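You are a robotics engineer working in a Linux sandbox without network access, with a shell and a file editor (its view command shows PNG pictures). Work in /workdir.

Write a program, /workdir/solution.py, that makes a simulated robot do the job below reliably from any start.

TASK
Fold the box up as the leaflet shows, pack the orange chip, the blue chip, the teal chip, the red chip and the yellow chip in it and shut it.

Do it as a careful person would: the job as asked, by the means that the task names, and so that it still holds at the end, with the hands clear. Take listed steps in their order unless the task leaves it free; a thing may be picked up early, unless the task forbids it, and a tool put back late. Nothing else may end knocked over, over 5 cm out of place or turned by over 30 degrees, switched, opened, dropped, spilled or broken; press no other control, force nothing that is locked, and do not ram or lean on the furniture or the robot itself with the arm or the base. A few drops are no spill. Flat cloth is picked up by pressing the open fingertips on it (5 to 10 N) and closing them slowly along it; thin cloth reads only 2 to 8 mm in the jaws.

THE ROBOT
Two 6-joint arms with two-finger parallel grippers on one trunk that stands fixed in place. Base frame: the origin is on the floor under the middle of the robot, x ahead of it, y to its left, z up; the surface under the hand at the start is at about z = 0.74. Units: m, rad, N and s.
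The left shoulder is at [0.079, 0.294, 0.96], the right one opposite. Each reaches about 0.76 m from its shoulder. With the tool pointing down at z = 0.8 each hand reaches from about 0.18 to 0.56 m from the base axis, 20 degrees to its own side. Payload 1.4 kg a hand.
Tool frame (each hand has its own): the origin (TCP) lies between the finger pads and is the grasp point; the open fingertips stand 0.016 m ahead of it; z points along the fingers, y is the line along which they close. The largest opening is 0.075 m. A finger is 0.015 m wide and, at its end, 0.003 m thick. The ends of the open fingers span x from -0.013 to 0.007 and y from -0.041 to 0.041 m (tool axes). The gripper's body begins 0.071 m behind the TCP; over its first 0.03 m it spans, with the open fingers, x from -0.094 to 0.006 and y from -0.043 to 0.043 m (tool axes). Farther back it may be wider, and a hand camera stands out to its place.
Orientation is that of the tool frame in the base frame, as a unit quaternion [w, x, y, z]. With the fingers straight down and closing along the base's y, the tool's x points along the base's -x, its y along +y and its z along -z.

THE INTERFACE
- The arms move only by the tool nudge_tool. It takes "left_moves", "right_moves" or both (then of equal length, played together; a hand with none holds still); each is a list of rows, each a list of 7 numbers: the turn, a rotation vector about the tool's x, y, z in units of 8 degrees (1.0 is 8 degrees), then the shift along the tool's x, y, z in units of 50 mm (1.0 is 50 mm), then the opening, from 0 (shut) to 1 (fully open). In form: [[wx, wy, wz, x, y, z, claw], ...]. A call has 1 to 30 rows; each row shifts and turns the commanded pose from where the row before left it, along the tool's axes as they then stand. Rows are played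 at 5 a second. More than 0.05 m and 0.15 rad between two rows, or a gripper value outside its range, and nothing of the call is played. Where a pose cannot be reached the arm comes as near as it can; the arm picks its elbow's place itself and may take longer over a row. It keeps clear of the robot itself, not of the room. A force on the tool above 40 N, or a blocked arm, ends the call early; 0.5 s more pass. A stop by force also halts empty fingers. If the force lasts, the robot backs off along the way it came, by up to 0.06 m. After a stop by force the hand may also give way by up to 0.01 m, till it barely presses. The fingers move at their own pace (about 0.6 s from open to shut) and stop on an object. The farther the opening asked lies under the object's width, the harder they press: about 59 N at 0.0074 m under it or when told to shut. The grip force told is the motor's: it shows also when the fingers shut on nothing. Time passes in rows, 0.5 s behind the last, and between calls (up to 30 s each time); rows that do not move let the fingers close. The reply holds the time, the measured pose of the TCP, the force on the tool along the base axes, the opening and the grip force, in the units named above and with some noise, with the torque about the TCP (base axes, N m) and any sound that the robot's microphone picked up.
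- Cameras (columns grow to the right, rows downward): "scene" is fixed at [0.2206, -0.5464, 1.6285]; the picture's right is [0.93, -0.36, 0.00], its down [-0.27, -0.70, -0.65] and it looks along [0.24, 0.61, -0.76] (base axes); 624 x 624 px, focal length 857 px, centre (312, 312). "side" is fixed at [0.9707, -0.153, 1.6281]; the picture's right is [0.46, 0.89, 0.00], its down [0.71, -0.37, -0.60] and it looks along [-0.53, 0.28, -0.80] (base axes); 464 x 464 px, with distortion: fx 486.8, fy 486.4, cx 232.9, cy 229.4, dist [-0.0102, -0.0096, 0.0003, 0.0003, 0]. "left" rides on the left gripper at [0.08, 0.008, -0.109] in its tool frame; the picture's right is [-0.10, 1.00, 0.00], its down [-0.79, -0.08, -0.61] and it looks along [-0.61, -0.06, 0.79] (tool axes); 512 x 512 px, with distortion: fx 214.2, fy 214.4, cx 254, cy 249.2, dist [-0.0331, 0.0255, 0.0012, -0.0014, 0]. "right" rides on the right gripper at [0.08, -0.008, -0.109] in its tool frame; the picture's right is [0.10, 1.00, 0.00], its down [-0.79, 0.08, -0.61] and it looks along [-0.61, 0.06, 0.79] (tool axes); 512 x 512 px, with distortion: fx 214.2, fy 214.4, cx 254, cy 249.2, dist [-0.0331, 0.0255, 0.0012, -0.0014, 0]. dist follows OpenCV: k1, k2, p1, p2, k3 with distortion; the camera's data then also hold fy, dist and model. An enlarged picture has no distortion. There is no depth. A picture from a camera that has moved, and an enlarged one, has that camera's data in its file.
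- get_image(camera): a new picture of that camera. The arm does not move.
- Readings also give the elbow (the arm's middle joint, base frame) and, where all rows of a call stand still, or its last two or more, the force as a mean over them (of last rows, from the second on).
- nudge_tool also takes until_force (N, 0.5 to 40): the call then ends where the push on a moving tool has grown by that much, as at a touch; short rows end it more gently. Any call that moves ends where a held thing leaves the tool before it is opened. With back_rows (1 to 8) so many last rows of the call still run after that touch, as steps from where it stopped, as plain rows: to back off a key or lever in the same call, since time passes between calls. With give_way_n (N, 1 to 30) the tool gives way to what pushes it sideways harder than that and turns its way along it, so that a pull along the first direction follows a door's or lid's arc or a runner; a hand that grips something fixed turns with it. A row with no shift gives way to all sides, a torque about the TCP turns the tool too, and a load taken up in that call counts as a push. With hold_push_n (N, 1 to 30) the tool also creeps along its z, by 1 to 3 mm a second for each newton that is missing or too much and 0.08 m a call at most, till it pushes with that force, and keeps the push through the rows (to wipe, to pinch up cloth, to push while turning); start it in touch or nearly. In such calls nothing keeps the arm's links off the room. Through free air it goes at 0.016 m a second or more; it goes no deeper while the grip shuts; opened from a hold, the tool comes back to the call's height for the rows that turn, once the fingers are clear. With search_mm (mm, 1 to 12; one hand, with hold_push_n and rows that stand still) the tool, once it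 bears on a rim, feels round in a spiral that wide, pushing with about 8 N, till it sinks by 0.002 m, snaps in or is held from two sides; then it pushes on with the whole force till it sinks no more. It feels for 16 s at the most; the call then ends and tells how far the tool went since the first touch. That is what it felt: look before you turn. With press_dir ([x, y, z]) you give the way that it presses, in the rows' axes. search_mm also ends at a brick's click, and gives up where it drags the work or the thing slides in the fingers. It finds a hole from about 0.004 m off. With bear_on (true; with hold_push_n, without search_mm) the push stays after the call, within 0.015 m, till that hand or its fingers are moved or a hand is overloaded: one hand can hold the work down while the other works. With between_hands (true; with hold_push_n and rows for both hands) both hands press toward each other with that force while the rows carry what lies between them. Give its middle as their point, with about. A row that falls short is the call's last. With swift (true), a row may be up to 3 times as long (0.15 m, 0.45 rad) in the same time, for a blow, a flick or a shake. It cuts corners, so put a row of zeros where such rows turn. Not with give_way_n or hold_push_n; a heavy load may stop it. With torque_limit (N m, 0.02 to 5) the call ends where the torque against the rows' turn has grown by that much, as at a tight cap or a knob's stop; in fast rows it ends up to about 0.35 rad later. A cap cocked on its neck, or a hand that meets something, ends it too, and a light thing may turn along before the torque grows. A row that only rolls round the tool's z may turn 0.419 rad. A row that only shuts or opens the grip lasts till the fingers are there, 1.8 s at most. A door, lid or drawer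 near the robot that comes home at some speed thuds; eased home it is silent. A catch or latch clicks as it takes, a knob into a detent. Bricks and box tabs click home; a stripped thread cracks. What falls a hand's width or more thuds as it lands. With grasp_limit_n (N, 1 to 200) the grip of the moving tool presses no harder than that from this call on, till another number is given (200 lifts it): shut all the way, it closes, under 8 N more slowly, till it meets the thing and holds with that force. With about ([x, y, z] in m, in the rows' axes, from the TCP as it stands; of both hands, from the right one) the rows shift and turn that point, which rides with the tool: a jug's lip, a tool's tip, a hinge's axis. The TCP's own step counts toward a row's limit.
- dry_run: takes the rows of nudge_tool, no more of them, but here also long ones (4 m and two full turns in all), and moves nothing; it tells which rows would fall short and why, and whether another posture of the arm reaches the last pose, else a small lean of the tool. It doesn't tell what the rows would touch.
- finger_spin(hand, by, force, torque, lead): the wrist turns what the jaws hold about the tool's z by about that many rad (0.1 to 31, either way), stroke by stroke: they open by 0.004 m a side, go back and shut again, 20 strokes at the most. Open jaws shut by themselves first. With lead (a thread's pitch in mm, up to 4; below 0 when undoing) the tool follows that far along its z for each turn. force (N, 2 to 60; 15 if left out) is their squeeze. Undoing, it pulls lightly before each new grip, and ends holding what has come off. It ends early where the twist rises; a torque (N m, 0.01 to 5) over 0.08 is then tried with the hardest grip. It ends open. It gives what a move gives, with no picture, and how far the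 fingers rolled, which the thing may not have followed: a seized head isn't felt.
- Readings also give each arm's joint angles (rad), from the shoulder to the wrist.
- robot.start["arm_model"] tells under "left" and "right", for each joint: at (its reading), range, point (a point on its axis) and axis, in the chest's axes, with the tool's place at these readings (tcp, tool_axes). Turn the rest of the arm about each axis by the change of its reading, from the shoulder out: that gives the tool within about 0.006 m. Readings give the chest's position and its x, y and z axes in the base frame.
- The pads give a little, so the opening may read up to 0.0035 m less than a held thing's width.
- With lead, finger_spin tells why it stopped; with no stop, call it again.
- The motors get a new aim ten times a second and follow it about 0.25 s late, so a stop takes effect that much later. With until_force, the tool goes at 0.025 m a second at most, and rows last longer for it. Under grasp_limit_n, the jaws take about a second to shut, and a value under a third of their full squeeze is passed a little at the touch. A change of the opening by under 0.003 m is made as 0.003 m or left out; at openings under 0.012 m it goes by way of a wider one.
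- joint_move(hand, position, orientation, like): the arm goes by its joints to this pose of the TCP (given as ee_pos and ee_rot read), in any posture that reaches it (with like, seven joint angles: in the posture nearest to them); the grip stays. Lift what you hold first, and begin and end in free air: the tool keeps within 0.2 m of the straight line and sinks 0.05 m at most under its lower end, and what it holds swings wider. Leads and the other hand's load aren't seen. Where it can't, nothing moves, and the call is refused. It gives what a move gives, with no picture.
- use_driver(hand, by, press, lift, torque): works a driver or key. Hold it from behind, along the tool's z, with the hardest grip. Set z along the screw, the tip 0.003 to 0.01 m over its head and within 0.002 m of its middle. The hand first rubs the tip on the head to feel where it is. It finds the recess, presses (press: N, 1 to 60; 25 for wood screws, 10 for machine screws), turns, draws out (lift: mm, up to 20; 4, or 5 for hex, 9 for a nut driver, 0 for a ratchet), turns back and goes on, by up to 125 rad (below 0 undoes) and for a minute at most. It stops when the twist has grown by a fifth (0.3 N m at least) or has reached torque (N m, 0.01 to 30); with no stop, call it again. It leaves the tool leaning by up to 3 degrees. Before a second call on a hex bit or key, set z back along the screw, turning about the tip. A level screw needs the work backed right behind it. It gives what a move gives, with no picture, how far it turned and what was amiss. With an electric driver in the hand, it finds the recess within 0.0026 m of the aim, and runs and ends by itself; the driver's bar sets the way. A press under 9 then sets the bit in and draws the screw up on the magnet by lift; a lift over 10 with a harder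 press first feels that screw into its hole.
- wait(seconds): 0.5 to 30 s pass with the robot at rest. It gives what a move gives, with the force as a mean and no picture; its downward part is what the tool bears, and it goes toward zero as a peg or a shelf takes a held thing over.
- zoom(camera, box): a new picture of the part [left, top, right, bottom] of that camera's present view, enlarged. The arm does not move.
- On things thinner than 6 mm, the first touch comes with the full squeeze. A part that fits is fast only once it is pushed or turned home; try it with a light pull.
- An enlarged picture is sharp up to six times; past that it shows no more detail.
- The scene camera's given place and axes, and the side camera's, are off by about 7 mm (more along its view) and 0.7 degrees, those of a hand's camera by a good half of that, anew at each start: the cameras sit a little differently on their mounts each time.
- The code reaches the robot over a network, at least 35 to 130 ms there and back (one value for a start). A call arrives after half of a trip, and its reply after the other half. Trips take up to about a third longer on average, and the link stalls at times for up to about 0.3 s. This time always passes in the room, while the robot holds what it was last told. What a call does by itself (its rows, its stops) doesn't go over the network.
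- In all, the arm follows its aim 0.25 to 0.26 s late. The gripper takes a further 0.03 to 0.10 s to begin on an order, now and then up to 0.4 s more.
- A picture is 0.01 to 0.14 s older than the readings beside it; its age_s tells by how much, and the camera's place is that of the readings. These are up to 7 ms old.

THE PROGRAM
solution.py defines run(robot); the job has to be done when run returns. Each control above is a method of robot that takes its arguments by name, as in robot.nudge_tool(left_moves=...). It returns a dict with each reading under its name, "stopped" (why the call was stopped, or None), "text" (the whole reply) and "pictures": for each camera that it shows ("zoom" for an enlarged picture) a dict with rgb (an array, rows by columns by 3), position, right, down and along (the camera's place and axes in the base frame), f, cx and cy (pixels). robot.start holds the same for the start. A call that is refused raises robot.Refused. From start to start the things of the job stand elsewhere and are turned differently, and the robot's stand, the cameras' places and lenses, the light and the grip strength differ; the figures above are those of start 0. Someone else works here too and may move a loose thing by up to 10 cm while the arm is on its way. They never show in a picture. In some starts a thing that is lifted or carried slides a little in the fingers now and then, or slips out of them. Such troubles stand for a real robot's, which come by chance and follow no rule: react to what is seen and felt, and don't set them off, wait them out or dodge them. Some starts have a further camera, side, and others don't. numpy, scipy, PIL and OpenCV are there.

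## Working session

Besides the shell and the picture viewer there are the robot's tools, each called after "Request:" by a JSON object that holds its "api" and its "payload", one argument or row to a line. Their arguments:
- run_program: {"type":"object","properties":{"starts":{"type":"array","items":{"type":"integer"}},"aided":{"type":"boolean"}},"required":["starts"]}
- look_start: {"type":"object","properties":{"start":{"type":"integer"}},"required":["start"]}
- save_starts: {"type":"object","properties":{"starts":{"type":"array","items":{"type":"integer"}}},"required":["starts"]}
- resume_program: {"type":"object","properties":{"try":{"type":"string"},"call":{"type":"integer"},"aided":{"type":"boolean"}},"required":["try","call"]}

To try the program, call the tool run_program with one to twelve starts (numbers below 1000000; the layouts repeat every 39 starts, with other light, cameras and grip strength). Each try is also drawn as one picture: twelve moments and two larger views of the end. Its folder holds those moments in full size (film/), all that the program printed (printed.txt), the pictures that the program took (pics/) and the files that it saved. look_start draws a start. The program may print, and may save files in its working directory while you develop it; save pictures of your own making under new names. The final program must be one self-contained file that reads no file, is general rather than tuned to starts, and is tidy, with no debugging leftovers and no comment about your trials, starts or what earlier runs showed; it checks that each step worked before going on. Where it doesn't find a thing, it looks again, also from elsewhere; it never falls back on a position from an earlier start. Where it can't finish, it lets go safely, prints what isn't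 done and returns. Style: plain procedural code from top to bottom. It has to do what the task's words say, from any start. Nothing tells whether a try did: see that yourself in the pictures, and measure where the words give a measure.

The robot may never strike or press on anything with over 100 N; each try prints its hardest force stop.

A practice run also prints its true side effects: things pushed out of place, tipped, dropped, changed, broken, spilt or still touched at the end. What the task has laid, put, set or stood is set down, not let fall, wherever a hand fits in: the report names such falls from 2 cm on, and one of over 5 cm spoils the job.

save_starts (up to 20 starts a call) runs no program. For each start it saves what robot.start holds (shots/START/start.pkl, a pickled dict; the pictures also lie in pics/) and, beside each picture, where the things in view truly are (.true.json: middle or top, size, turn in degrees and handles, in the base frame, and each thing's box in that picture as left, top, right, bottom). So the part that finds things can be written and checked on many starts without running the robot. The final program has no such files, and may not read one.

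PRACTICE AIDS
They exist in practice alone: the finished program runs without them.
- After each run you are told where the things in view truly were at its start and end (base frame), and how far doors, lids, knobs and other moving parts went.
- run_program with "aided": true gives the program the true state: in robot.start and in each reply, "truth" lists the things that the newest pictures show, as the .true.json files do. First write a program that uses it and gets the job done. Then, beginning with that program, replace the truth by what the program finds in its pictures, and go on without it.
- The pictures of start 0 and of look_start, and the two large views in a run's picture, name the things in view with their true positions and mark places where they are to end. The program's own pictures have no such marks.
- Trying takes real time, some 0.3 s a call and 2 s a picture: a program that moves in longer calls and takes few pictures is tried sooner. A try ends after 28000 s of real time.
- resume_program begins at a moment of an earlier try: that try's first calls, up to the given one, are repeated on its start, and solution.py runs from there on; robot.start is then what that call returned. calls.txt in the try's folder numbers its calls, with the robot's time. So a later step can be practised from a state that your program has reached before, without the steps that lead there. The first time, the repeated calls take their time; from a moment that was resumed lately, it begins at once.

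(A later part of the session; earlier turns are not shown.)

Request:
{"api": "run_program", "payload": {
  "starts": [200,201,202,203,204,205,208,210,211,212,213,230]
}}

```text
start 200: the program ran to its end; ended at 1659 s after 890 calls; force stops 1, the hardest at 41 N; side effects: none; picture: runs/127_start200/film.png
truly, at the start (base frame, m): box middle [0.452, 0.184, 0.741], turned 2.0 degrees; orange chip middle [0.324, -0.088, 0.757], turned -94.0 degrees; box inside top [0.452, 0.186, 0.743], turned 2.0 degrees; blue chip middle [0.356, -0.183, 0.757], turned -99.0 degrees; teal chip middle [0.412, -0.1, 0.757], turned -97.0 degrees; red chip middle [0.444, -0.195, 0.757], turned -93.0 degrees; yellow chip middle [0.499, -0.111, 0.757], turned -100.0 degrees; blue work shorts middle [0.349, -0.619, 0.773], its own corners (two of the hem, then the upper outer ends) [[0.303, -0.609, 0.741], [0.312, -0.738, 0.741], [0.416, -0.737, 0.746], [0.442, -0.589, 0.742]], the middle of its top edge [0.369, -0.695, 0.741], 18% lying open; box left front ear middle [0.336, 0.087, 0.741], turned to -0.0 degrees (shut 90.0, open 0.0); box left side middle [0.333, 0.181, 0.741], turned to 0.0 degrees (shut 90.0, open 0.0); box left back ear middle [0.33, 0.272, 0.741], turned to 0.0 degrees (shut 90.0, open 0.0); box front wall middle [0.455, 0.093, 0.741], turned to -0.0 degrees (shut 90.0, open 0.0); box wall top middle [0.455, 0.067, 0.741], turned to -0.0 degrees (shut 90.0, open 0.0); box inner wall middle [0.456, 0.041, 0.741], turned to 0.0 degrees (shut 90.0, open 0.0); yellow cloth middle [0.511, -0.309, 0.757], its own corners [[0.499, -0.327, 0.754], [0.387, -0.305, 0.749], [0.551, -0.249, 0.741], [0.626, -0.355, 0.741]], 28% lying open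; box back wall middle [0.449, 0.276, 0.741], turned to -0.0 degrees (shut 90.0, open 0.0)
truly, at the end (base frame, m): box middle [0.376, 0.186, 0.741], turned -24.0 degrees; orange chip middle [0.34, 0.244, 0.751], turned -118.0 degrees; box inside top [0.377, 0.188, 0.743], turned -24.0 degrees; blue chip middle [0.446, 0.189, 0.751], turned -23.0 degrees; teal chip middle [0.394, 0.218, 0.751], turned -114.0 degrees; red chip middle [0.34, 0.179, 0.751], turned -24.0 degrees; yellow chip middle [0.402, 0.152, 0.751], turned -25.0 degrees; yellow cloth middle [0.511, -0.309, 0.757], its own corners [[0.499, -0.327, 0.754], [0.387, -0.305, 0.749], [0.551, -0.249, 0.741], [0.626, -0.355, 0.741]], 28% lying open; chip board middle [0.406, -0.144, 0.744], turned -97.0 degrees; box left back ear middle [0.339, 0.276, 0.764], turned to 89.4 degrees (shut 90.0, open 0.0); box back wall middle [0.405, 0.25, 0.764], turned to 87.4 degrees (shut 90.0, open 0.0); box left lid wing middle [0.295, 0.229, 0.766], turned to 89.8 degrees (shut 90.0, open 0.0); box left side middle [0.288, 0.226, 0.764], turned to 89.7 degrees (shut 90.0, open 0.0); blue work shorts middle [0.349, -0.619, 0.773], its own corners (two of the hem, then the upper outer ends) [[0.303, -0.609, 0.741], [0.312, -0.738, 0.741], [0.416, -0.737, 0.746], [0.442, -0.589, 0.742]], the middle of its top edge [0.369, -0.695, 0.741], 18% lying open; box lid middle [0.379, 0.193, 0.783], turned to 95.4 degrees (shut 90.0, open 0.0); box right back ear middle [0.469, 0.217, 0.764], turned to 89.4 degrees (shut 90.0, open 0.0)
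truly, parts that move: box left front ear turns from 90 (shut) to 0 (open) degrees: -0 at the start, -9.4 to 135.7 on the way, 89.6 at the end; box left side turns from 90 (shut) to 0 (open) degrees: 0 at the start, 0 to 139 on the way, 89.7 at the end; box left back ear turns from 90 (shut) to 0 (open) degrees: 0 at the start, -9.4 to 139.4 on the way, 89.4 at the end; box front wall turns from 90 (shut) to 0 (open) degrees: -0 at the start, -0.2 to 90.6 on the way, 89.4 at the end; box wall top turns from 90 (shut) to 0 (open) degrees: -0 at the start, -0.1 to 123.1 on the way, 82.5 at the end; box inner wall turns from 90 (shut) to 0 (open) degrees: 0 at the start, -1.3 to 107.6 on the way, 96.5 at the end; box back wall turns from 90 (shut) to 0 (open) degrees: -0 at the start, -0.6 to 90.5 on the way, 87.4 at the end; box left lid wing turns from 90 (shut) to 0 (open) degrees: 0 at the start, 0 to 152.2 on the way, 89.8 at the end
The box is folded, packed and shut.

start 201: the program ran to its end; ended at 1818 s after 964 calls; force stops 3, the hardest at 40 N; side effects: none; picture: runs/127_start201/film.png
truly, at the start (base frame, m): box middle [0.521, 0.189, 0.741], turned -17.0 degrees; orange chip middle [0.39, -0.109, 0.757], turned -78.0 degrees; box inside top [0.521, 0.191, 0.743], turned -17.0 degrees; blue chip middle [0.448, -0.191, 0.757], turned -83.0 degrees; teal chip middle [0.477, -0.095, 0.757], turned -81.0 degrees; red chip middle [0.535, -0.177, 0.757], turned -77.0 degrees; yellow chip middle [0.564, -0.081, 0.757], turned -84.0 degrees; box left front ear middle [0.379, 0.134, 0.741], turned to -0.0 degrees (shut 90.0, open 0.0); box left side middle [0.407, 0.224, 0.741], turned to 0.0 degrees (shut 90.0, open 0.0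); box inner wall middle [0.479, 0.052, 0.741], turned to 0.0 degrees (shut 90.0, open 0.0); box wall top middle [0.486, 0.077, 0.741], turned to -0.0 degrees (shut 90.0, open 0.0); box front wall middle [0.494, 0.101, 0.741], turned to -0.0 degrees (shut 90.0, open 0.0); box left back ear middle [0.433, 0.311, 0.741], turned to 0.0 degrees (shut 90.0, open 0.0); chip board middle [0.485, -0.139, 0.744], turned -81.0 degrees; box back wall middle [0.547, 0.277, 0.741], turned to -0.0 degrees (shut 90.0, open 0.0); box right front ear middle [0.607, 0.065, 0.741], turned to -0.0 degrees (shut 90.0, open 0.0)
truly, at the end (base frame, m): box middle [0.38, 0.189, 0.741], turned -24.0 degrees; orange chip middle [0.34, 0.248, 0.751], turned -26.0 degrees; box inside top [0.381, 0.191, 0.743], turned -24.0 degrees; blue chip middle [0.448, 0.199, 0.751], turned -23.0 degrees; teal chip middle [0.393, 0.222, 0.751], turned -24.0 degrees; red chip middle [0.341, 0.185, 0.751], turned -25.0 degrees; yellow chip middle [0.402, 0.157, 0.751], turned -25.0 degrees; chip board middle [0.485, -0.139, 0.744], turned -81.0 degrees; box left back ear middle [0.342, 0.279, 0.764], turned to 89.4 degrees (shut 90.0, open 0.0); yellow cloth middle [0.611, -0.359, 0.757], its own corners [[0.599, -0.377, 0.754], [0.487, -0.355, 0.749], [0.651, -0.299, 0.741], [0.726, -0.405, 0.741]], 28% lying open; box back wall middle [0.409, 0.253, 0.764], turned to 87.3 degrees (shut 90.0, open 0.0); box left lid wing middle [0.298, 0.232, 0.767], turned to 88.5 degrees (shut 90.0, open 0.0); box left side middle [0.292, 0.229, 0.764], turned to 89.7 degrees (shut 90.0, open 0.0); box lid middle [0.383, 0.195, 0.784], turned to 95.2 degrees (shut 90.0, open 0.0); box right back ear middle [0.472,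 0.22, 0.764], turned to 89.4 degrees (shut 90.0, open 0.0); box left front ear middle [0.291, 0.157, 0.764], turned to 89.6 degrees (shut 90.0, open 0.0)
truly, parts that move: box left front ear turns from 90 (shut) to 0 (open) degrees: -0 at the start, -9.1 to 140.8 on the way, 89.6 at the end; box left side turns from 90 (shut) to 0 (open) degrees: 0 at the start, 0 to 138.8 on the way, 89.7 at the end; box inner wall turns from 90 (shut) to 0 (open) degrees: 0 at the start, -0.2 to 110.1 on the way, 95.9 at the end; box wall top turns from 90 (shut) to 0 (open) degrees: -0 at the start, -0 to 121.3 on the way, 83.2 at the end; box front wall turns from 90 (shut) to 0 (open) degrees: -0 at the start, -0.3 to 90.6 on the way, 89.4 at the end; box left back ear turns from 90 (shut) to 0 (open) degrees: 0 at the start, -9.1 to 145.5 on the way, 89.4 at the end; box back wall turns from 90 (shut) to 0 (open) degrees: -0 at the start, -0.6 to 90.6 on the way, 87.3 at the end; box right front ear turns from 90 (shut) to 0 (open) degrees: -0 at the start, -18.8 to 138 on the way, 89.6 at the end
The box is folded, packed and shut.

start 202: the program ran to its end; ended at 673 s after 398 calls; force stops 1, the hardest at 40 N; side effects: none; picture: runs/127_start202/film.png
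truly, at the start (base frame, m): box middle [0.503, 0.311, 0.741], turned -114.0 degrees; orange chip middle [0.521, -0.088, 0.757], turned 107.0 degrees; box inside top [0.504, 0.31, 0.743], turned -114.0 degrees; blue chip middle [0.457, -0.01, 0.757], turned 102.0 degrees; teal chip middle [0.435, -0.108, 0.757], turned 104.0 degrees; red chip middle [0.371, -0.031, 0.757], turned 108.0 degrees; yellow chip middle [0.35, -0.129, 0.757], turned 101.0 degrees; box right front ear middle [0.368, 0.241, 0.741], turned to -0.0 degrees (shut 90.0, open 0.0); blue work shorts middle [0.399, -0.569, 0.773], its own corners (two of the hem, then the upper outer ends) [[0.353, -0.559, 0.741], [0.362, -0.688, 0.741], [0.467, -0.687, 0.746], [0.492, -0.539, 0.742]], the middle of its top edge [0.419, -0.645, 0.741], 18% lying open; box right side middle [0.454, 0.202, 0.741], turned to 0.0 degrees (shut 90.0, open 0.0); box inner wall middle [0.372, 0.369, 0.741], turned to 0.0 degrees (shut 90.0, open 0.0); box wall top middle [0.395, 0.359, 0.741], turned to -0.0 degrees (shut 90.0, open 0.0); box front wall middle [0.419, 0.348, 0.741], turned to -0.0 degrees (shut 90.0, open 0.0); box right back ear middle [0.537, 0.165, 0.741], turned to 0.0 degrees (shut 90.0, open 0.0); chip board middle [0.424, -0.065, 0.744], turned 104.0 degrees; box back wall middle [0.586, 0.274, 0.741], turned to -0.0 degrees (shut 90.0, open 0.0)
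truly, at the end (base frame, m): box middle [0.402, 0.279, 0.741], turned 20.0 degrees; orange chip middle [0.521, -0.088, 0.757], turned 107.0 degrees; box inside top [0.402, 0.28, 0.743], turned 20.0 degrees; blue chip middle [0.457, -0.01, 0.757], turned 102.0 degrees; teal chip middle [0.435, -0.108, 0.757], turned 104.0 degrees; red chip middle [0.371, -0.031, 0.757], turned 108.0 degrees; yellow chip middle [0.35, -0.129, 0.757], turned 101.0 degrees; box lid flap middle [0.315, 0.524, 0.742], turned to 0.0 degrees (shut 90.0, open 0.0); box lid middle [0.342, 0.447, 0.742], turned to 0.0 degrees (shut 90.0, open 0.0); box right lid wing middle [0.444, 0.486, 0.742], turned to 0.4 degrees (shut 90.0, open 0.0); box left lid wing middle [0.239, 0.413, 0.742], turned to 0.2 degrees (shut 90.0, open 0.0); box right back ear middle [0.453, 0.369, 0.77], turned to 85.5 degrees (shut 90.0, open 0.0); box back wall middle [0.371, 0.365, 0.741], turned to 0.0 degrees (shut 90.0, open 0.0); box left back ear middle [0.306, 0.317, 0.77], turned to 83.4 degrees (shut 90.0, open 0.0); yellow cloth middle [0.561, -0.259, 0.757], its own corners [[0.549, -0.277, 0.754], [0.437, -0.255, 0.749], [0.601, -0.199, 0.741], [0.677, -0.305, 0.741]], 28% lying open; box right side middle [0.499, 0.313, 0.763], turned to 75.2 degrees (shut 90.0, open 0.0)
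truly, parts that move: box right front ear turns from 90 (shut) to 0 (open) degrees: -0 at the start, -7.4 to 0.3 on the way, -0.1 at the end; box right side turns from 90 (shut) to 0 (open) degrees: 0 at the start, 0 to 138 on the way, 75.2 at the end; box inner wall turns from 90 (shut) to 0 (open) degrees: 0 at the start, 0 to 0 on the way, 0 at the end; box wall top turns from 90 (shut) to 0 (open) degrees: -0 at the start, -0 to -0 on the way, 0 at the end; box front wall turns from 90 (shut) to 0 (open) degrees: -0 at the start, -0 to 0.8 on the way, 0.8 at the end; box right back ear turns from 90 (shut) to 0 (open) degrees: 0 at the start, -7.4 to 143.9 on the way, 85.5 at the end; box back wall turns from 90 (shut) to 0 (open) degrees: -0 at the start, -0.3 to 1 on the way, 0 at the end; box left front ear turns from 90 (shut) to 0 (open) degrees: -0 at the start, -8.9 to 0.2 on the way, 0.1 at the end
Stopped: the box could not be moved into reach. Not done: fold the ears, fold the front wall, crease the wings and the flap, raise the back wall, pack the orange chip, pack the blue chip, pack the teal chip, pack the red chip, pack the yellow chip, shut the lid.

start 203: the program ran to its end; ended at 1835 s after 998 calls; force stops 2, the hardest at 46 N; side effects: none; picture: runs/127_start203/film.png
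truly, at the start (base frame, m): box middle [0.414, 0.194, 0.741], turned -77.0 degrees; orange chip middle [0.332, -0.112, 0.757], turned -98.0 degrees; box inside top [0.416, 0.194, 0.743], turned -77.0 degrees; blue chip middle [0.359, -0.209, 0.757], turned -103.0 degrees; teal chip middle [0.419, -0.128, 0.757], turned -101.0 degrees; red chip middle [0.445, -0.225, 0.757], turned -97.0 degrees; yellow chip middle [0.505, -0.144, 0.757], turned -104.0 degrees; box right front ear middle [0.349, 0.057, 0.741], turned to -0.0 degrees (shut 90.0, open 0.0); box wall top middle [0.3, 0.168, 0.741], turned to -0.0 degrees (shut 90.0, open 0.0); box front wall middle [0.325, 0.174, 0.741], turned to -0.0 degrees (shut 90.0, open 0.0); chip board middle [0.41, -0.172, 0.744], turned -101.0 degrees; box inner wall middle [0.275, 0.162, 0.741], turned to 0.0 degrees (shut 90.0, open 0.0); box right side middle [0.441, 0.078, 0.741], turned to 0.0 degrees (shut 90.0, open 0.0); box left front ear middle [0.296, 0.289, 0.741], turned to -0.0 degrees (shut 90.0, open 0.0); box right back ear middle [0.53, 0.098, 0.741], turned to 0.0 degrees (shut 90.0, open 0.0); box back wall middle [0.504, 0.214, 0.741], turned to -0.0 degrees (shut 90.0, open 0.0)
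truly, at the end (base frame, m): box middle [0.383, 0.184, 0.741], turned -24.0 degrees; orange chip middle [0.342, 0.239, 0.751], turned -115.0 degrees; box inside top [0.383, 0.186, 0.743], turned -24.0 degrees; blue chip middle [0.452, 0.192, 0.751], turned -22.0 degrees; teal chip middle [0.398, 0.219, 0.751], turned -113.0 degrees; red chip middle [0.346, 0.182, 0.751], turned -114.0 degrees; yellow chip middle [0.407, 0.151, 0.751], turned -25.0 degrees; chip board middle [0.41, -0.172, 0.744], turned -101.0 degrees; yellow cloth middle [0.561, -0.359, 0.757], its own corners [[0.549, -0.377, 0.754], [0.437, -0.355, 0.749], [0.601, -0.299, 0.741], [0.676, -0.405, 0.741]], 28% lying open; box left back ear middle [0.344, 0.274, 0.764], turned to 89.4 degrees (shut 90.0, open 0.0); box back wall middle [0.411, 0.249, 0.764], turned to 87.3 degrees (shut 90.0, open 0.0); box left lid wing middle [0.3, 0.227, 0.768], turned to 88.4 degrees (shut 90.0, open 0.0); box left side middle [0.294, 0.224, 0.764], turned to 89.7 degrees (shut 90.0, open 0.0); box lid middle [0.385, 0.191, 0.785], turned to 94.2 degrees (shut 90.0, open 0.0); box right back ear middle [0.474, 0.216, 0.764], turned to 89.4 degrees (shut 90.0, open 0.0); blue work shorts middle [0.399, -0.669, 0.773], its own corners (two of the hem, then the upper outer ends) [[0.353, -0.659, 0.741], [0.362, -0.788, 0.741], [0.466, -0.787, 0.746], [0.492, -0.639, 0.742]], the middle of its top edge [0.419, -0.745, 0.741], 18% lying open
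truly, parts that move: box right front ear turns from 90 (shut) to 0 (open) degrees: -0 at the start, -7.2 to 139.9 on the way, 89.6 at the end; box wall top turns from 90 (shut) to 0 (open) degrees: -0 at the start, -0 to 103.7 on the way, 80.8 at the end; box front wall turns from 90 (shut) to 0 (open) degrees: -0 at the start, -0.2 to 90.6 on the way, 89.4 at the end; box inner wall turns from 90 (shut) to 0 (open) degrees: 0 at the start, -1.2 to 109 on the way, 98.2 at the end; box right side turns from 90 (shut) to 0 (open) degrees: 0 at the start, 0 to 137.9 on the way, 88.8 at the end; box left front ear turns from 90 (shut) to 0 (open) degrees: -0 at the start, -8 to 135.7 on the way, 89.6 at the end; box right back ear turns from 90 (shut) to 0 (open) degrees: 0 at the start, -7.2 to 141.1 on the way, 89.4 at the end; box back wall turns from 90 (shut) to 0 (open) degrees: -0 at the start, -0.7 to 90.5 on the way, 87.3 at the end
The box is folded, packed and shut.

start 204: the program ran to its end; ended at 1733 s after 939 calls; force stops 4, the hardest at 40 N; side effects: none; picture: runs/127_start204/film.png
truly, at the start (base frame, m): box middle [0.41, 0.204, 0.741], turned 15.0 degrees; orange chip middle [0.607, -0.205, 0.757], turned 100.0 degrees; box inside top [0.41, 0.205, 0.743], turned 15.0 degrees; blue chip middle [0.552, -0.122, 0.757], turned 95.0 degrees; teal chip middle [0.52, -0.216, 0.757], turned 97.0 degrees; red chip middle [0.465, -0.133, 0.757], turned 101.0 degrees; yellow chip middle [0.432, -0.228, 0.757], turned 94.0 degrees; box left front ear middle [0.32, 0.082, 0.741], turned to -0.0 degrees (shut 90.0, open 0.0); box left side middle [0.295, 0.173, 0.741], turned to 0.0 degrees (shut 90.0, open 0.0);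 box left back ear middle [0.272, 0.261, 0.741], turned to 0.0 degrees (shut 90.0, open 0.0); box front wall middle [0.434, 0.115, 0.741], turned to -0.0 degrees (shut 90.0, open 0.0); box wall top middle [0.441, 0.09, 0.741], turned to -0.0 degrees (shut 90.0, open 0.0); box inner wall middle [0.447, 0.065, 0.741], turned to 0.0 degrees (shut 90.0, open 0.0); chip board middle [0.514, -0.172, 0.744], turned 97.0 degrees; box back wall middle [0.387, 0.292, 0.741], turned to -0.0 degrees (shut 90.0, open 0.0); box left lid wing middle [0.259, 0.351, 0.741], turned to 0.0 degrees (shut 90.0, open 0.0)
truly, at the end (base frame, m): box middle [0.378, 0.196, 0.741], turned -25.0 degrees; orange chip middle [0.341, 0.255, 0.751], turned 153.0 degrees; box inside top [0.378, 0.198, 0.743], turned -25.0 degrees; blue chip middle [0.447, 0.204, 0.751], turned 155.0 degrees; teal chip middle [0.395, 0.232, 0.751], turned 156.0 degrees; red chip middle [0.339, 0.189, 0.751], turned 155.0 degrees; yellow chip middle [0.403, 0.162, 0.751], turned 155.0 degrees; yellow cloth middle [0.562, -0.359, 0.757], its own corners [[0.549, -0.377, 0.754], [0.437, -0.355, 0.749], [0.601, -0.299, 0.741], [0.677, -0.405, 0.741]], 28% lying open; chip board middle [0.514, -0.172, 0.744], turned 97.0 degrees; box left back ear middle [0.341, 0.286, 0.764], turned to 89.8 degrees (shut 90.0, open 0.0); box back wall middle [0.407, 0.26, 0.764], turned to 87.6 degrees (shut 90.0, open 0.0); box left lid wing middle [0.296, 0.239, 0.767], turned to 87.6 degrees (shut 90.0, open 0.0); box left side middle [0.29, 0.237, 0.764], turned to 89.6 degrees (shut 90.0, open 0.0); box lid middle [0.38, 0.202, 0.784], turned to 94.8 degrees (shut 90.0, open 0.0); box right back ear middle [0.47, 0.226, 0.764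], turned to 89.7 degrees (shut 90.0, open 0.0); box left front ear middle [0.288, 0.165, 0.764], turned to 89.6 degrees (shut 90.0, open 0.0)
truly, parts that move: box left front ear turns from 90 (shut) to 0 (open) degrees: -0 at the start, -1.4 to 138.8 on the way, 89.6 at the end; box left side turns from 90 (shut) to 0 (open) degrees: 0 at the start, 0 to 135 on the way, 89.6 at the end; box left back ear turns from 90 (shut) to 0 (open) degrees: 0 at the start, -1.4 to 144.7 on the way, 89.8 at the end; box front wall turns from 90 (shut) to 0 (open) degrees: -0 at the start, -0.1 to 90.6 on the way, 89.5 at the end; box wall top turns from 90 (shut) to 0 (open) degrees: -0 at the start, -0 to 127.4 on the way, 84.8 at the end; box inner wall turns from 90 (shut) to 0 (open) degrees: 0 at the start, -1.5 to 110.3 on the way, 95.7 at the end; box back wall turns from 90 (shut) to 0 (open) degrees: -0 at the start, -0.6 to 90.6 on the way, 87.6 at the end; box left lid wing turns from 90 (shut) to 0 (open) degrees: 0 at the start, 0 to 145.6 on the way, 87.6 at the end
The box is folded, packed and shut.

start 205: the program ran to its end; ended at 1846 s after 1002 calls; force stops 1, the hardest at 40 N; side effects: none; picture: runs/127_start205/film.png
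truly, at the start (base frame, m): box middle [0.375, 0.153, 0.741], turned -33.0 degrees; orange chip middle [0.25, -0.068, 0.757], turned -95.0 degrees; box inside top [0.376, 0.154, 0.743], turned -33.0 degrees; blue chip middle [0.281, -0.164, 0.757], turned -100.0 degrees; teal chip middle [0.337, -0.081, 0.757], turned -98.0 degrees; red chip middle [0.368, -0.176, 0.757], turned -94.0 degrees; yellow chip middle [0.424, -0.094, 0.757], turned -101.0 degrees; chip board middle [0.331, -0.126, 0.744], turned -98.0 degrees; box front wall middle [0.324, 0.076, 0.741], turned to -0.0 degrees (shut 90.0, open 0.0); box wall top middle [0.31, 0.054, 0.741], turned to -0.0 degrees (shut 90.0, open 0.0); box left front ear middle [0.223, 0.139, 0.741], turned to -0.0 degrees (shut 90.0, open 0.0); box inner wall middle [0.296, 0.033, 0.741], turned to 0.0 degrees (shut 90.0, open 0.0); box left side middle [0.275, 0.218, 0.741], turned to 0.0 degrees (shut 90.0, open 0.0); box back wall middle [0.425, 0.229, 0.741], turned to -0.0 degrees (shut 90.0, open 0.0); box right front ear middle [0.422, 0.008, 0.741], turned to -0.0 degrees (shut 90.0, open 0.0); yellow cloth middle [0.461, -0.309, 0.757], its own corners [[0.449, -0.327, 0.754], [0.337, -0.305, 0.749], [0.501, -0.249, 0.741], [0.576, -0.355, 0.741]], 28% lying open
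truly, at the end (base frame, m): box middle [0.382, 0.188, 0.741], turned -24.0 degrees; orange chip middle [0.345, 0.245, 0.751], turned -115.0 degrees; box inside top [0.383, 0.19, 0.743], turned -24.0 degrees; blue chip middle [0.455, 0.198, 0.751], turned -112.0 degrees; teal chip middle [0.4, 0.219, 0.751], turned -114.0 degrees; red chip middle [0.344, 0.179, 0.751], turned -25.0 degrees; yellow chip middle [0.408, 0.155, 0.751], turned -114.0 degrees; yellow cloth middle [0.461, -0.309, 0.757], its own corners [[0.449, -0.327, 0.754], [0.337, -0.305, 0.749], [0.501, -0.249, 0.741], [0.576, -0.355, 0.741]], 28% lying open; chip board middle [0.331, -0.125, 0.744], turned -98.0 degrees; box left back ear middle [0.344, 0.277, 0.764], turned to 89.5 degrees (shut 90.0, open 0.0); box back wall middle [0.411, 0.252, 0.764], turned to 87.4 degrees (shut 90.0, open 0.0); box left lid wing middle [0.3, 0.23, 0.766], turned to 88.7 degrees (shut 90.0, open 0.0); box left side middle [0.294, 0.227, 0.764], turned to 89.7 degrees (shut 90.0, open 0.0); box lid middle [0.385, 0.194, 0.783], turned to 95.5 degrees (shut 90.0, open 0.0); blue work shorts middle [0.299, -0.619, 0.773], its own corners (two of the hem, then the upper outer ends) [[0.253, -0.609, 0.741], [0.262, -0.738, 0.741], [0.366, -0.737, 0.746], [0.392, -0.589, 0.742]], the middle of its top edge [0.319, -0.695, 0.741], 18% lying open; box right back ear middle [0.474, 0.22, 0.764], turned to 89.5 degrees (shut 90.0, open 0.0)
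truly, parts that move: box front wall turns from 90 (shut) to 0 (open) degrees: -0 at the start, -0.2 to 90.6 on the way, 89.4 at the end; box wall top turns from 90 (shut) to 0 (open) degrees: -0 at the start, -0 to 123.7 on the way, 81.6 at the end; box left front ear turns from 90 (shut) to 0 (open) degrees: -0 at the start, -7.2 to 133.6 on the way, 89.6 at the end; box inner wall turns from 90 (shut) to 0 (open) degrees: 0 at the start, -1.3 to 108.7 on the way, 97.5 at the end; box left side turns from 90 (shut) to 0 (open) degrees: 0 at the start, 0 to 137.9 on the way, 89.7 at the end; box back wall turns from 90 (shut) to 0 (open) degrees: -0 at the start, -1.2 to 90.5 on the way, 87.4 at the end; box right front ear turns from 90 (shut) to 0 (open) degrees: -0 at the start, -10.3 to 143.7 on the way, 89.6 at the end; box right side turns from 90 (shut) to 0 (open) degrees: 0 at the start, 0 to 139.4 on the way, 89.7 at the end
The box is folded, packed and shut.

start 208: the program ran to its end; ended at 1901 s after 980 calls; force stops 1, the hardest at 42 N; side effects: none; picture: runs/127_start208/film.png
truly, at the start (base frame, m): box middle [0.506, 0.234, 0.741], turned -23.0 degrees; orange chip middle [0.402, -0.045, 0.757], turned -85.0 degrees; box inside top [0.506, 0.235, 0.743], turned -23.0 degrees; blue chip middle [0.45, -0.133, 0.757], turned -90.0 degrees; teal chip middle [0.49, -0.041, 0.757], turned -88.0 degrees; red chip middle [0.538, -0.13, 0.757], turned -84.0 degrees; yellow chip middle [0.578, -0.038, 0.757], turned -91.0 degrees; box left front ear middle [0.359, 0.193, 0.741], turned to -0.0 degrees (shut 90.0, open 0.0); box left side middle [0.396, 0.28, 0.741], turned to 0.0 degrees (shut 90.0, open 0.0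); box front wall middle [0.47, 0.149, 0.741], turned to -0.0 degrees (shut 90.0, open 0.0); box wall top middle [0.46, 0.125, 0.741], turned to -0.0 degrees (shut 90.0, open 0.0); box inner wall middle [0.45, 0.102, 0.741], turned to 0.0 degrees (shut 90.0, open 0.0); box left back ear middle [0.432, 0.364, 0.741], turned to 0.0 degrees (shut 90.0, open 0.0); blue work shorts middle [0.449, -0.569, 0.773], its own corners (two of the hem, then the upper outer ends) [[0.403, -0.559, 0.741], [0.412, -0.688, 0.741], [0.517, -0.687, 0.746], [0.542, -0.539, 0.742]], the middle of its top edge [0.469, -0.645, 0.741], 18% lying open; box back wall middle [0.541, 0.318, 0.741], turned to -0.0 degrees (shut 90.0, open 0.0); box left lid wing middle [0.476, 0.443, 0.741], turned to 0.0 degrees (shut 90.0, open 0.0)
truly, at the end (base frame, m): box middle [0.372, 0.188, 0.741], turned -25.0 degrees; orange chip middle [0.33, 0.242, 0.751], turned -23.0 degrees; box inside top [0.373, 0.19, 0.743], turned -25.0 degrees; blue chip middle [0.439, 0.196, 0.751], turned -23.0 degrees; teal chip middle [0.386, 0.222, 0.751], turned -25.0 degrees; red chip middle [0.333, 0.184, 0.751], turned -24.0 degrees; yellow chip middle [0.398, 0.155, 0.751], turned -25.0 degrees; box left back ear middle [0.335, 0.278, 0.764], turned to 89.4 degrees (shut 90.0, open 0.0); yellow cloth middle [0.611, -0.259, 0.757], its own corners [[0.599, -0.277, 0.754], [0.487, -0.255, 0.749], [0.651, -0.199, 0.741], [0.727, -0.305, 0.741]], 28% lying open; chip board middle [0.492, -0.086, 0.744], turned -88.0 degrees; box back wall middle [0.401, 0.252, 0.764], turned to 87.7 degrees (shut 90.0, open 0.0); blue work shorts middle [0.449, -0.569, 0.773], its own corners (two of the hem, then the upper outer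 ends) [[0.403, -0.559, 0.741], [0.412, -0.688, 0.741], [0.517, -0.687, 0.746], [0.542, -0.539, 0.742]], the middle of its top edge [0.469, -0.645, 0.741], 18% lying open; box left lid wing middle [0.291, 0.231, 0.766], turned to 91.3 degrees (shut 90.0, open 0.0); box left side middle [0.284, 0.228, 0.764], turned to 89.7 degrees (shut 90.0, open 0.0); box lid middle [0.375, 0.194, 0.783], turned to 95.1 degrees (shut 90.0, open 0.0); box right back ear middle [0.464, 0.218, 0.764], turned to 89.4 degrees (shut 90.0, open 0.0)
truly, parts that move: box left front ear turns from 90 (shut) to 0 (open) degrees: -0 at the start, -7.3 to 137.2 on the way, 89.6 at the end; box left side turns from 90 (shut) to 0 (open) degrees: 0 at the start, 0 to 138 on the way, 89.7 at the end; box front wall turns from 90 (shut) to 0 (open) degrees: -0 at the start, -0.1 to 90.6 on the way, 89.4 at the end; box wall top turns from 90 (shut) to 0 (open) degrees: -0 at the start, -0.2 to 126.2 on the way, 84.8 at the end; box inner wall turns from 90 (shut) to 0 (open) degrees: 0 at the start, -1.1 to 108.8 on the way, 94.2 at the end; box left back ear turns from 90 (shut) to 0 (open) degrees: 0 at the start, -7.3 to 137.7 on the way, 89.4 at the end; box back wall turns from 90 (shut) to 0 (open) degrees: -0 at the start, -0.7 to 90.5 on the way, 87.7 at the end; box left lid wing turns from 90 (shut) to 0 (open) degrees: 0 at the start, 0 to 154.4 on the way, 91.3 at the end
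The box is folded, packed and shut.

start 210: the program ran to its end; ended at 1833 s after 957 calls; force stops 3, the hardest at 40 N; side effects: none; picture: runs/127_start210/film.png
truly, at the start (base frame, m): box middle [0.363, 0.152, 0.741], turned -73.0 degrees; orange chip middle [0.393, -0.148, 0.757], turned -90.0 degrees; box inside top [0.365, 0.153, 0.743], turned -73.0 degrees; blue chip middle [0.432, -0.24, 0.757], turned -95.0 degrees; teal chip middle [0.48, -0.152, 0.757], turned -93.0 degrees; red chip middle [0.519, -0.245, 0.757], turned -89.0 degrees; yellow chip middle [0.568, -0.157, 0.757], turned -96.0 degrees; blue work shorts middle [0.349, -0.669, 0.773], its own corners (two of the hem, then the upper outer ends) [[0.303, -0.659, 0.741], [0.312, -0.788, 0.741], [0.416, -0.787, 0.746], [0.442, -0.639, 0.742]], the middle of its top edge [0.369, -0.745, 0.741], 18% lying open; box front wall middle [0.275, 0.126, 0.741], turned to -0.0 degrees (shut 90.0, open 0.0); box wall top middle [0.251, 0.118, 0.741], turned to -0.0 degrees (shut 90.0, open 0.0); box inner wall middle [0.226, 0.111, 0.741], turned to 0.0 degrees (shut 90.0, open 0.0); box right front ear middle [0.307, 0.011, 0.741], turned to -0.0 degrees (shut 90.0, open 0.0); box right side middle [0.398, 0.038, 0.741], turned to 0.0 degrees (shut 90.0, open 0.0); box back wall middle [0.451, 0.179, 0.741], turned to -0.0 degrees (shut 90.0, open 0.0); box left front ear middle [0.239, 0.239, 0.741], turned to -0.0 degrees (shut 90.0, open 0.0); box left side middle [0.329, 0.266, 0.741], turned to 0.0 degrees (shut 90.0, open 0.0)
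truly, at the end (base frame, m): box middle [0.386, 0.191, 0.741], turned -25.0 degrees; orange chip middle [0.347, 0.246, 0.751], turned -25.0 degrees; box inside top [0.386, 0.193, 0.743], turned -25.0 degrees; blue chip middle [0.454, 0.196, 0.751], turned -25.0 degrees; teal chip middle [0.402, 0.225, 0.751], turned -25.0 degrees; red chip middle [0.348, 0.189, 0.751], turned -25.0 degrees; yellow chip middle [0.411, 0.161, 0.751], turned -25.0 degrees; yellow cloth middle [0.511, -0.359, 0.757], its own corners [[0.499, -0.377, 0.754], [0.387, -0.355, 0.749], [0.551, -0.299, 0.741], [0.626, -0.405, 0.741]], 28% lying open; chip board middle [0.478, -0.197, 0.744], turned -93.0 degrees; box left back ear middle [0.348, 0.281, 0.764], turned to 89.4 degrees (shut 90.0, open 0.0); box back wall middle [0.415, 0.255, 0.764], turned to 87.3 degrees (shut 90.0, open 0.0); box left lid wing middle [0.303, 0.234, 0.767], turned to 87.6 degrees (shut 90.0, open 0.0); box left side middle [0.298, 0.231, 0.764], turned to 89.6 degrees (shut 90.0, open 0.0); box lid middle [0.389, 0.198, 0.784], turned to 94.5 degrees (shut 90.0, open 0.0); box right back ear middle [0.478, 0.221, 0.764], turned to 89.4 degrees (shut 90.0, open 0.0); box left front ear middle [0.296, 0.16, 0.764], turned to 89.6 degrees (shut 90.0, open 0.0)
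truly, parts that move: box front wall turns from 90 (shut) to 0 (open) degrees: -0 at the start, -0.2 to 90.6 on the way, 89.4 at the end; box wall top turns from 90 (shut) to 0 (open) degrees: -0 at the start, -0 to 126 on the way, 84.3 at the end; box inner wall turns from 90 (shut) to 0 (open) degrees: 0 at the start, -1.4 to 107.9 on the way, 95.4 at the end; box right front ear turns from 90 (shut) to 0 (open) degrees: -0 at the start, -18.5 to 137.6 on the way, 89.6 at the end; box right side turns from 90 (shut) to 0 (open) degrees: 0 at the start, 0 to 142.6 on the way, 89.6 at the end; box back wall turns from 90 (shut) to 0 (open) degrees: -0 at the start, -0.6 to 90.5 on the way, 87.3 at the end; box left front ear turns from 90 (shut) to 0 (open) degrees: -0 at the start, -12.2 to 140.6 on the way, 89.6 at the end; box left side turns from 90 (shut) to 0 (open) degrees: 0 at the start, 0 to 140.3 on the way, 89.6 at the end
The box is folded, packed and shut.

start 211: the program ran to its end; ended at 1796 s after 951 calls; force stops 0; side effects: none; picture: runs/127_start211/film.png
truly, at the start (base frame, m): box middle [0.497, 0.061, 0.741], turned -55.0 degrees; orange chip middle [0.347, -0.197, 0.757], turned -89.0 degrees; box inside top [0.498, 0.062, 0.743], turned -55.0 degrees; blue chip middle [0.389, -0.288, 0.757], turned -94.0 degrees; teal chip middle [0.435, -0.199, 0.757], turned -92.0 degrees; red chip middle [0.477, -0.29, 0.757], turned -88.0 degrees; yellow chip middle [0.523, -0.202, 0.757], turned -95.0 degrees; box left front ear middle [0.352, 0.105, 0.741], turned to -0.0 degrees (shut 90.0, open 0.0); box wall top middle [0.4, -0.006, 0.741], turned to -0.0 degrees (shut 90.0, open 0.0); box inner wall middle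 [0.379, -0.021, 0.741], turned to 0.0 degrees (shut 90.0, open 0.0); box front wall middle [0.421, 0.009, 0.741], turned to -0.0 degrees (shut 90.0, open 0.0); box left side middle [0.429, 0.159, 0.741], turned to 0.0 degrees (shut 90.0, open 0.0); chip board middle [0.434, -0.244, 0.744], turned -92.0 degrees; box left back ear middle [0.505, 0.21, 0.741], turned to 0.0 degrees (shut 90.0, open 0.0); box right front ear middle [0.487, -0.091, 0.741], turned to -0.0 degrees (shut 90.0, open 0.0); box back wall middle [0.573, 0.113, 0.741], turned to -0.0 degrees (shut 90.0, open 0.0)
truly, at the end (base frame, m): box middle [0.382, 0.185, 0.741], turned -24.0 degrees; orange chip middle [0.341, 0.24, 0.751], turned -22.0 degrees; box inside top [0.383, 0.187, 0.743], turned -24.0 degrees; blue chip middle [0.452, 0.193, 0.751], turned -23.0 degrees; teal chip middle [0.395, 0.216, 0.751], turned -25.0 degrees; red chip middle [0.343, 0.179, 0.751], turned -24.0 degrees; yellow chip middle [0.406, 0.153, 0.751], turned -25.0 degrees; chip board middle [0.434, -0.244, 0.744], turned -92.0 degrees; yellow cloth middle [0.561, -0.409, 0.757], its own corners [[0.549, -0.427, 0.754], [0.437, -0.405, 0.749], [0.601, -0.349, 0.741], [0.676, -0.455, 0.741]], 28% lying open; box left back ear middle [0.345, 0.274, 0.764], turned to 89.4 degrees (shut 90.0, open 0.0); box back wall middle [0.411, 0.249, 0.764], turned to 87.3 degrees (shut 90.0, open 0.0); box left lid wing middle [0.3, 0.228, 0.768], turned to 87.6 degrees (shut 90.0, open 0.0); box left side middle [0.294, 0.225, 0.764], turned to 89.6 degrees (shut 90.0, open 0.0); box lid middle [0.385, 0.191, 0.785], turned to 94.1 degrees (shut 90.0, open 0.0); box right back ear middle [0.474, 0.216, 0.764], turned to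 89.4 degrees (shut 90.0, open 0.0); box left front ear middle [0.293, 0.153, 0.764], turned to 89.6 degrees (shut 90.0, open 0.0)
truly, parts that move: box left front ear turns from 90 (shut) to 0 (open) degrees: -0 at the start, -13.8 to 137.8 on the way, 89.6 at the end; box wall top turns from 90 (shut) to 0 (open) degrees: -0 at the start, -0 to 130.2 on the way, 86.1 at the end; box inner wall turns from 90 (shut) to 0 (open) degrees: 0 at the start, -1.4 to 109.3 on the way, 93.8 at the end; box front wall turns from 90 (shut) to 0 (open) degrees: -0 at the start, -0.1 to 90.6 on the way, 89.4 at the end; box left side turns from 90 (shut) to 0 (open) degrees: 0 at the start, 0 to 141 on the way, 89.6 at the end; box left back ear turns from 90 (shut) to 0 (open) degrees: 0 at the start, -13.7 to 140.2 on the way, 89.4 at the end; box right front ear turns from 90 (shut) to 0 (open) degrees: -0 at the start, -6.9 to 135.3 on the way, 89.6 at the end; box back wall turns from 90 (shut) to 0 (open) degrees: -0 at the start, -0.3 to 90.5 on the way, 87.3 at the end
The box is folded, packed and shut.

start 212: the program ran to its end; ended at 1705 s after 909 calls; force stops 1, the hardest at 40 N; side effects: none; picture: runs/127_start212/film.png
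truly, at the start (base frame, m): box middle [0.369, 0.232, 0.741], turned -55.0 degrees; orange chip middle [0.374, -0.024, 0.757], turned -84.0 degrees; box inside top [0.37, 0.233, 0.743], turned -55.0 degrees; blue chip middle [0.423, -0.112, 0.757], turned -89.0 degrees; teal chip middle [0.462, -0.02, 0.757], turned -87.0 degrees; red chip middle [0.51, -0.108, 0.757], turned -83.0 degrees; yellow chip middle [0.55, -0.016, 0.757], turned -90.0 degrees; chip board middle [0.464, -0.065, 0.744], turned -87.0 degrees; box front wall middle [0.293, 0.179, 0.741], turned to -0.0 degrees (shut 90.0, open 0.0); box wall top middle [0.272, 0.164, 0.741], turned to -0.0 degrees (shut 90.0, open 0.0); box right front ear middle [0.36, 0.08, 0.741], turned to -0.0 degrees (shut 90.0, open 0.0); box inner wall middle [0.251, 0.15, 0.741], turned to -0.0 degrees (shut 90.0, open 0.0); box left side middle [0.3, 0.329, 0.741], turned to 0.0 degrees (shut 90.0, open 0.0); box left front ear middle [0.223, 0.275, 0.741], turned to -0.0 degrees (shut 90.0, open 0.0); box back wall middle [0.444, 0.284, 0.741], turned to -0.0 degrees (shut 90.0, open 0.0); box right side middle [0.437, 0.134, 0.741], turned to 0.0 degrees (shut 90.0, open 0.0)
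truly, at the end (base frame, m): box middle [0.369, 0.185, 0.741], turned -24.0 degrees; orange chip middle [0.329, 0.242, 0.751], turned -116.0 degrees; box inside top [0.37, 0.186, 0.743], turned -24.0 degrees; blue chip middle [0.436, 0.196, 0.751], turned -22.0 degrees; teal chip middle [0.385, 0.218, 0.751], turned -25.0 degrees; red chip middle [0.331, 0.181, 0.751], turned -24.0 degrees; yellow chip middle [0.393, 0.153, 0.751], turned -25.0 degrees; yellow cloth middle [0.561, -0.259, 0.757], its own corners [[0.549, -0.277, 0.754], [0.437, -0.255, 0.749], [0.601, -0.199, 0.741], [0.676, -0.305, 0.741]], 28% lying open; box left back ear middle [0.331, 0.274, 0.764], turned to 89.4 degrees (shut 90.0, open 0.0); blue work shorts middle [0.399, -0.569, 0.773], its own corners (two of the hem, then the upper outer ends) [[0.353, -0.559, 0.741], [0.362, -0.688, 0.741], [0.466, -0.687, 0.746], [0.492, -0.539, 0.742]], the middle of its top edge [0.419, -0.645, 0.741], 18% lying open; chip board middle [0.464, -0.065, 0.744], turned -87.0 degrees; box back wall middle [0.398, 0.249, 0.764], turned to 87.3 degrees (shut 90.0, open 0.0); box left lid wing middle [0.287, 0.227, 0.768], turned to 90.6 degrees (shut 90.0, open 0.0); box left side middle [0.281, 0.225, 0.764], turned to 89.6 degrees (shut 90.0, open 0.0); box lid middle [0.372, 0.191, 0.785], turned to 94.1 degrees (shut 90.0, open 0.0); box right back ear middle [0.461, 0.215, 0.764], turned to 89.4 degrees (shut 90.0, open 0.0)
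truly, parts that move: box front wall turns from 90 (shut) to 0 (open) degrees: -0 at the start, -0.1 to 90.6 on the way, 89.4 at the end; box wall top turns from 90 (shut) to 0 (open) degrees: -0 at the start, -0 to 118 on the way, 83.2 at the end; box right front ear turns from 90 (shut) to 0 (open) degrees: -0 at the start, -12.2 to 135.7 on the way, 89.6 at the end; box inner wall turns from 90 (shut) to 0 (open) degrees: -0 at the start, -1.5 to 108.9 on the way, 95.9 at the end; box left side turns from 90 (shut) to 0 (open) degrees: 0 at the start, 0 to 138 on the way, 89.6 at the end; box left front ear turns from 90 (shut) to 0 (open) degrees: -0 at the start, -7.4 to 140.6 on the way, 89.6 at the end; box back wall turns from 90 (shut) to 0 (open) degrees: -0 at the start, -0.7 to 90.5 on the way, 87.3 at the end; box right side turns from 90 (shut) to 0 (open) degrees: 0 at the start, 0 to 140.3 on the way, 88.9 at the end
The box is folded, packed and shut.

start 213: the program ran to its end; ended at 1639 s after 914 calls; force stops 1, the hardest at 40 N; side effects: none; picture: runs/127_start213/film.png
truly, at the start (base frame, m): box middle [0.498, 0.163, 0.741], turned 22.0 degrees; orange chip middle [0.365, -0.093, 0.757], turned -81.0 degrees; box inside top [0.497, 0.165, 0.743], turned 22.0 degrees; blue chip middle [0.419, -0.178, 0.757], turned -86.0 degrees; teal chip middle [0.453, -0.083, 0.757], turned -84.0 degrees; red chip middle [0.506, -0.168, 0.757], turned -80.0 degrees; yellow chip middle [0.54, -0.074, 0.757], turned -87.0 degrees; box left side middle [0.388, 0.118, 0.741], turned to 0.0 degrees (shut 90.0, open 0.0); box left back ear middle [0.353, 0.203, 0.741], turned to 0.0 degrees (shut 90.0, open 0.0); chip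 board middle [0.458, -0.128, 0.744], turned -84.0 degrees; box left front ear middle [0.424, 0.031, 0.741], turned to -0.0 degrees (shut 90.0, open 0.0); box left lid wing middle [0.329, 0.29, 0.741], turned to 0.0 degrees (shut 90.0, open 0.0); box back wall middle [0.463, 0.248, 0.741], turned to -0.0 degrees (shut 90.0, open 0.0); box front wall middle [0.533, 0.079, 0.741], turned to -0.0 degrees (shut 90.0, open 0.0); box wall top middle [0.543, 0.055, 0.741], turned to -0.0 degrees (shut 90.0, open 0.0); yellow cloth middle [0.561, -0.309, 0.757], its own corners [[0.549, -0.327, 0.754], [0.437, -0.305, 0.749], [0.601, -0.249, 0.741], [0.676, -0.355, 0.741]], 28% lying open
truly, at the end (base frame, m): box middle [0.362, 0.233, 0.741], turned 25.0 degrees; orange chip middle [0.365, -0.093, 0.757], turned -81.0 degrees; box inside top [0.362, 0.234, 0.743], turned 25.0 degrees; blue chip middle [0.419, -0.178, 0.757], turned -86.0 degrees; teal chip middle [0.453, -0.083, 0.757], turned -84.0 degrees; red chip middle [0.506, -0.168, 0.757], turned -80.0 degrees; yellow chip middle [0.54, -0.074, 0.757], turned -87.0 degrees; box right lid wing middle [0.386, 0.443, 0.742], turned to 0.2 degrees (shut 90.0, open 0.0); box lid flap middle [0.254, 0.469, 0.742], turned to 0.1 degrees (shut 90.0, open 0.0); box lid middle [0.288, 0.395, 0.742], turned to -0.0 degrees (shut 90.0, open 0.0); box right back ear middle [0.408, 0.329, 0.772], turned to 82.4 degrees (shut 90.0, open 0.0); yellow cloth middle [0.561, -0.309, 0.757], its own corners [[0.549, -0.327, 0.754], [0.437, -0.305, 0.749], [0.601, -0.249, 0.741], [0.676, -0.355, 0.741]], 28% lying open; chip board middle [0.458, -0.128, 0.744], turned -84.0 degrees; box back wall middle [0.324, 0.316, 0.742], turned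 to 0.0 degrees (shut 90.0, open 0.0); box left lid wing middle [0.188, 0.352, 0.742], turned to 0.2 degrees (shut 90.0, open 0.0); box left back ear middle [0.257, 0.261, 0.773], turned to 81.6 degrees (shut 90.0, open 0.0)
truly, parts that move: box left side turns from 90 (shut) to 0 (open) degrees: 0 at the start, 0 to 135.3 on the way, 63.6 at the end; box left back ear turns from 90 (shut) to 0 (open) degrees: 0 at the start, -1.9 to 138.8 on the way, 81.6 at the end; box left front ear turns from 90 (shut) to 0 (open) degrees: -0 at the start, -1.9 to 149 on the way, 101.5 at the end; box left lid wing turns from 90 (shut) to 0 (open) degrees: 0 at the start, 0 to 0.4 on the way, 0.2 at the end; box back wall turns from 90 (shut) to 0 (open) degrees: -0 at the start, -0.1 to 2.5 on the way, 0 at the end; box front wall turns from 90 (shut) to 0 (open) degrees: -0 at the start, -0.2 to 92.8 on the way, 46.7 at the end; box wall top turns from 90 (shut) to 0 (open) degrees: -0 at the start, -0 to 156.8 on the way, 111.8 at the end; box lid turns from 90 (shut) to 0 (open) degrees: 0 at the start, -0.3 to 0.2 on the way, -0 at the end
Stopped: the front wall does not stay wrapped. Not done: fold the front wall, crease the wings and the flap, raise the back wall, pack the orange chip, pack the blue chip, pack the teal chip, pack the red chip, pack the yellow chip, shut the lid.

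start 230: the program ran to its end; ended at 1876 s after 1002 calls; force stops 1, the hardest at 43 N; side effects: none; picture: runs/127_start230/film.png
truly, at the start (base frame, m): box middle [0.501, 0.303, 0.741], turned 7.0 degrees; orange chip middle [0.437, 0.019, 0.757], turned -82.0 degrees; box inside top [0.501, 0.305, 0.743], turned 7.0 degrees; blue chip middle [0.488, -0.067, 0.757], turned -87.0 degrees; teal chip middle [0.525, 0.026, 0.757], turned -85.0 degrees; red chip middle [0.576, -0.06, 0.757], turned -81.0 degrees; yellow chip middle [0.613, 0.034, 0.757], turned -88.0 degrees; blue work shorts middle [0.499, -0.519, 0.773], its own corners (two of the hem, then the upper outer ends) [[0.453, -0.509, 0.741], [0.462, -0.638, 0.741], [0.567, -0.637, 0.746], [0.592, -0.489, 0.742]], the middle of its top edge [0.519, -0.595, 0.741], 18% lying open; box left side middle [0.383, 0.288, 0.741], turned to 0.0 degrees (shut 90.0, open 0.0); box left front ear middle [0.395, 0.194, 0.741], turned to -0.0 degrees (shut 90.0, open 0.0); box left back ear middle [0.371, 0.378, 0.741], turned to 0.0 degrees (shut 90.0, open 0.0); box front wall middle [0.513, 0.212, 0.741], turned to -0.0 degrees (shut 90.0, open 0.0); box wall top middle [0.516, 0.187, 0.741], turned to -0.0 degrees (shut 90.0, open 0.0); box inner wall middle [0.519, 0.161, 0.741], turned to 0.0 degrees (shut 90.0, open 0.0); box left lid wing middle [0.369, 0.469, 0.741], turned to 0.0 degrees (shut 90.0, open 0.0); box back wall middle [0.489, 0.394, 0.741], turned to -0.0 degrees (shut 90.0, open 0.0)
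truly, at the end (base frame, m): box middle [0.387, 0.191, 0.741], turned -26.0 degrees; orange chip middle [0.346, 0.249, 0.751], turned -26.0 degrees; box inside top [0.388, 0.192, 0.743], turned -26.0 degrees; blue chip middle [0.456, 0.201, 0.751], turned -25.0 degrees; teal chip middle [0.403, 0.23, 0.751], turned -27.0 degrees; red chip middle [0.348, 0.182, 0.751], turned -24.0 degrees; yellow chip middle [0.411, 0.167, 0.751], turned -25.0 degrees; box left back ear middle [0.352, 0.281, 0.764], turned to 89.4 degrees (shut 90.0, open 0.0); blue work shorts middle [0.499, -0.519, 0.773], its own corners (two of the hem, then the upper outer ends) [[0.453, -0.509, 0.741], [0.462, -0.638, 0.741], [0.567, -0.637, 0.746], [0.592, -0.489, 0.742]], the middle of its top edge [0.519, -0.595, 0.741], 18% lying open; box back wall middle [0.418, 0.254, 0.764], turned to 87.4 degrees (shut 90.0, open 0.0); box left lid wing middle [0.307, 0.235, 0.766], turned to 89.9 degrees (shut 90.0, open 0.0); box left side middle [0.3, 0.233, 0.764], turned to 89.7 degrees (shut 90.0, open 0.0); yellow cloth middle [0.661, -0.209, 0.757], its own corners [[0.649, -0.227, 0.754], [0.537, -0.205, 0.749], [0.701, -0.149, 0.741], [0.777, -0.255, 0.741]], 28% lying open; box lid middle [0.391, 0.197, 0.783], turned to 95.3 degrees (shut 90.0, open 0.0); box right back ear middle [0.48, 0.22, 0.764], turned to 89.4 degrees (shut 90.0, open 0.0); chip board middle [0.529, -0.019, 0.744], turned -85.0 degrees
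truly, parts that move: box left side turns from 90 (shut) to 0 (open) degrees: 0 at the start, 0 to 137.3 on the way, 89.7 at the end; box left front ear turns from 90 (shut) to 0 (open) degrees: -0 at the start, -5.9 to 137.5 on the way, 89.6 at the end; box left back ear turns from 90 (shut) to 0 (open) degrees: 0 at the start, -5.9 to 139.9 on the way, 89.4 at the end; box front wall turns from 90 (shut) to 0 (open) degrees: -0 at the start, -0.1 to 90.6 on the way, 89.4 at the end; box wall top turns from 90 (shut) to 0 (open) degrees: -0 at the start, -0 to 114.4 on the way, 82.4 at the end; box inner wall turns from 90 (shut) to 0 (open) degrees: 0 at the start, -0.4 to 110.1 on the way, 96.6 at the end; box left lid wing turns from 90 (shut) to 0 (open) degrees: 0 at the start, 0 to 152.1 on the way, 89.9 at the end; box back wall turns from 90 (shut) to 0 (open) degrees: -0 at the start, -0.5 to 90.6 on the way, 87.4 at the end
The box is folded, packed and shut.
```

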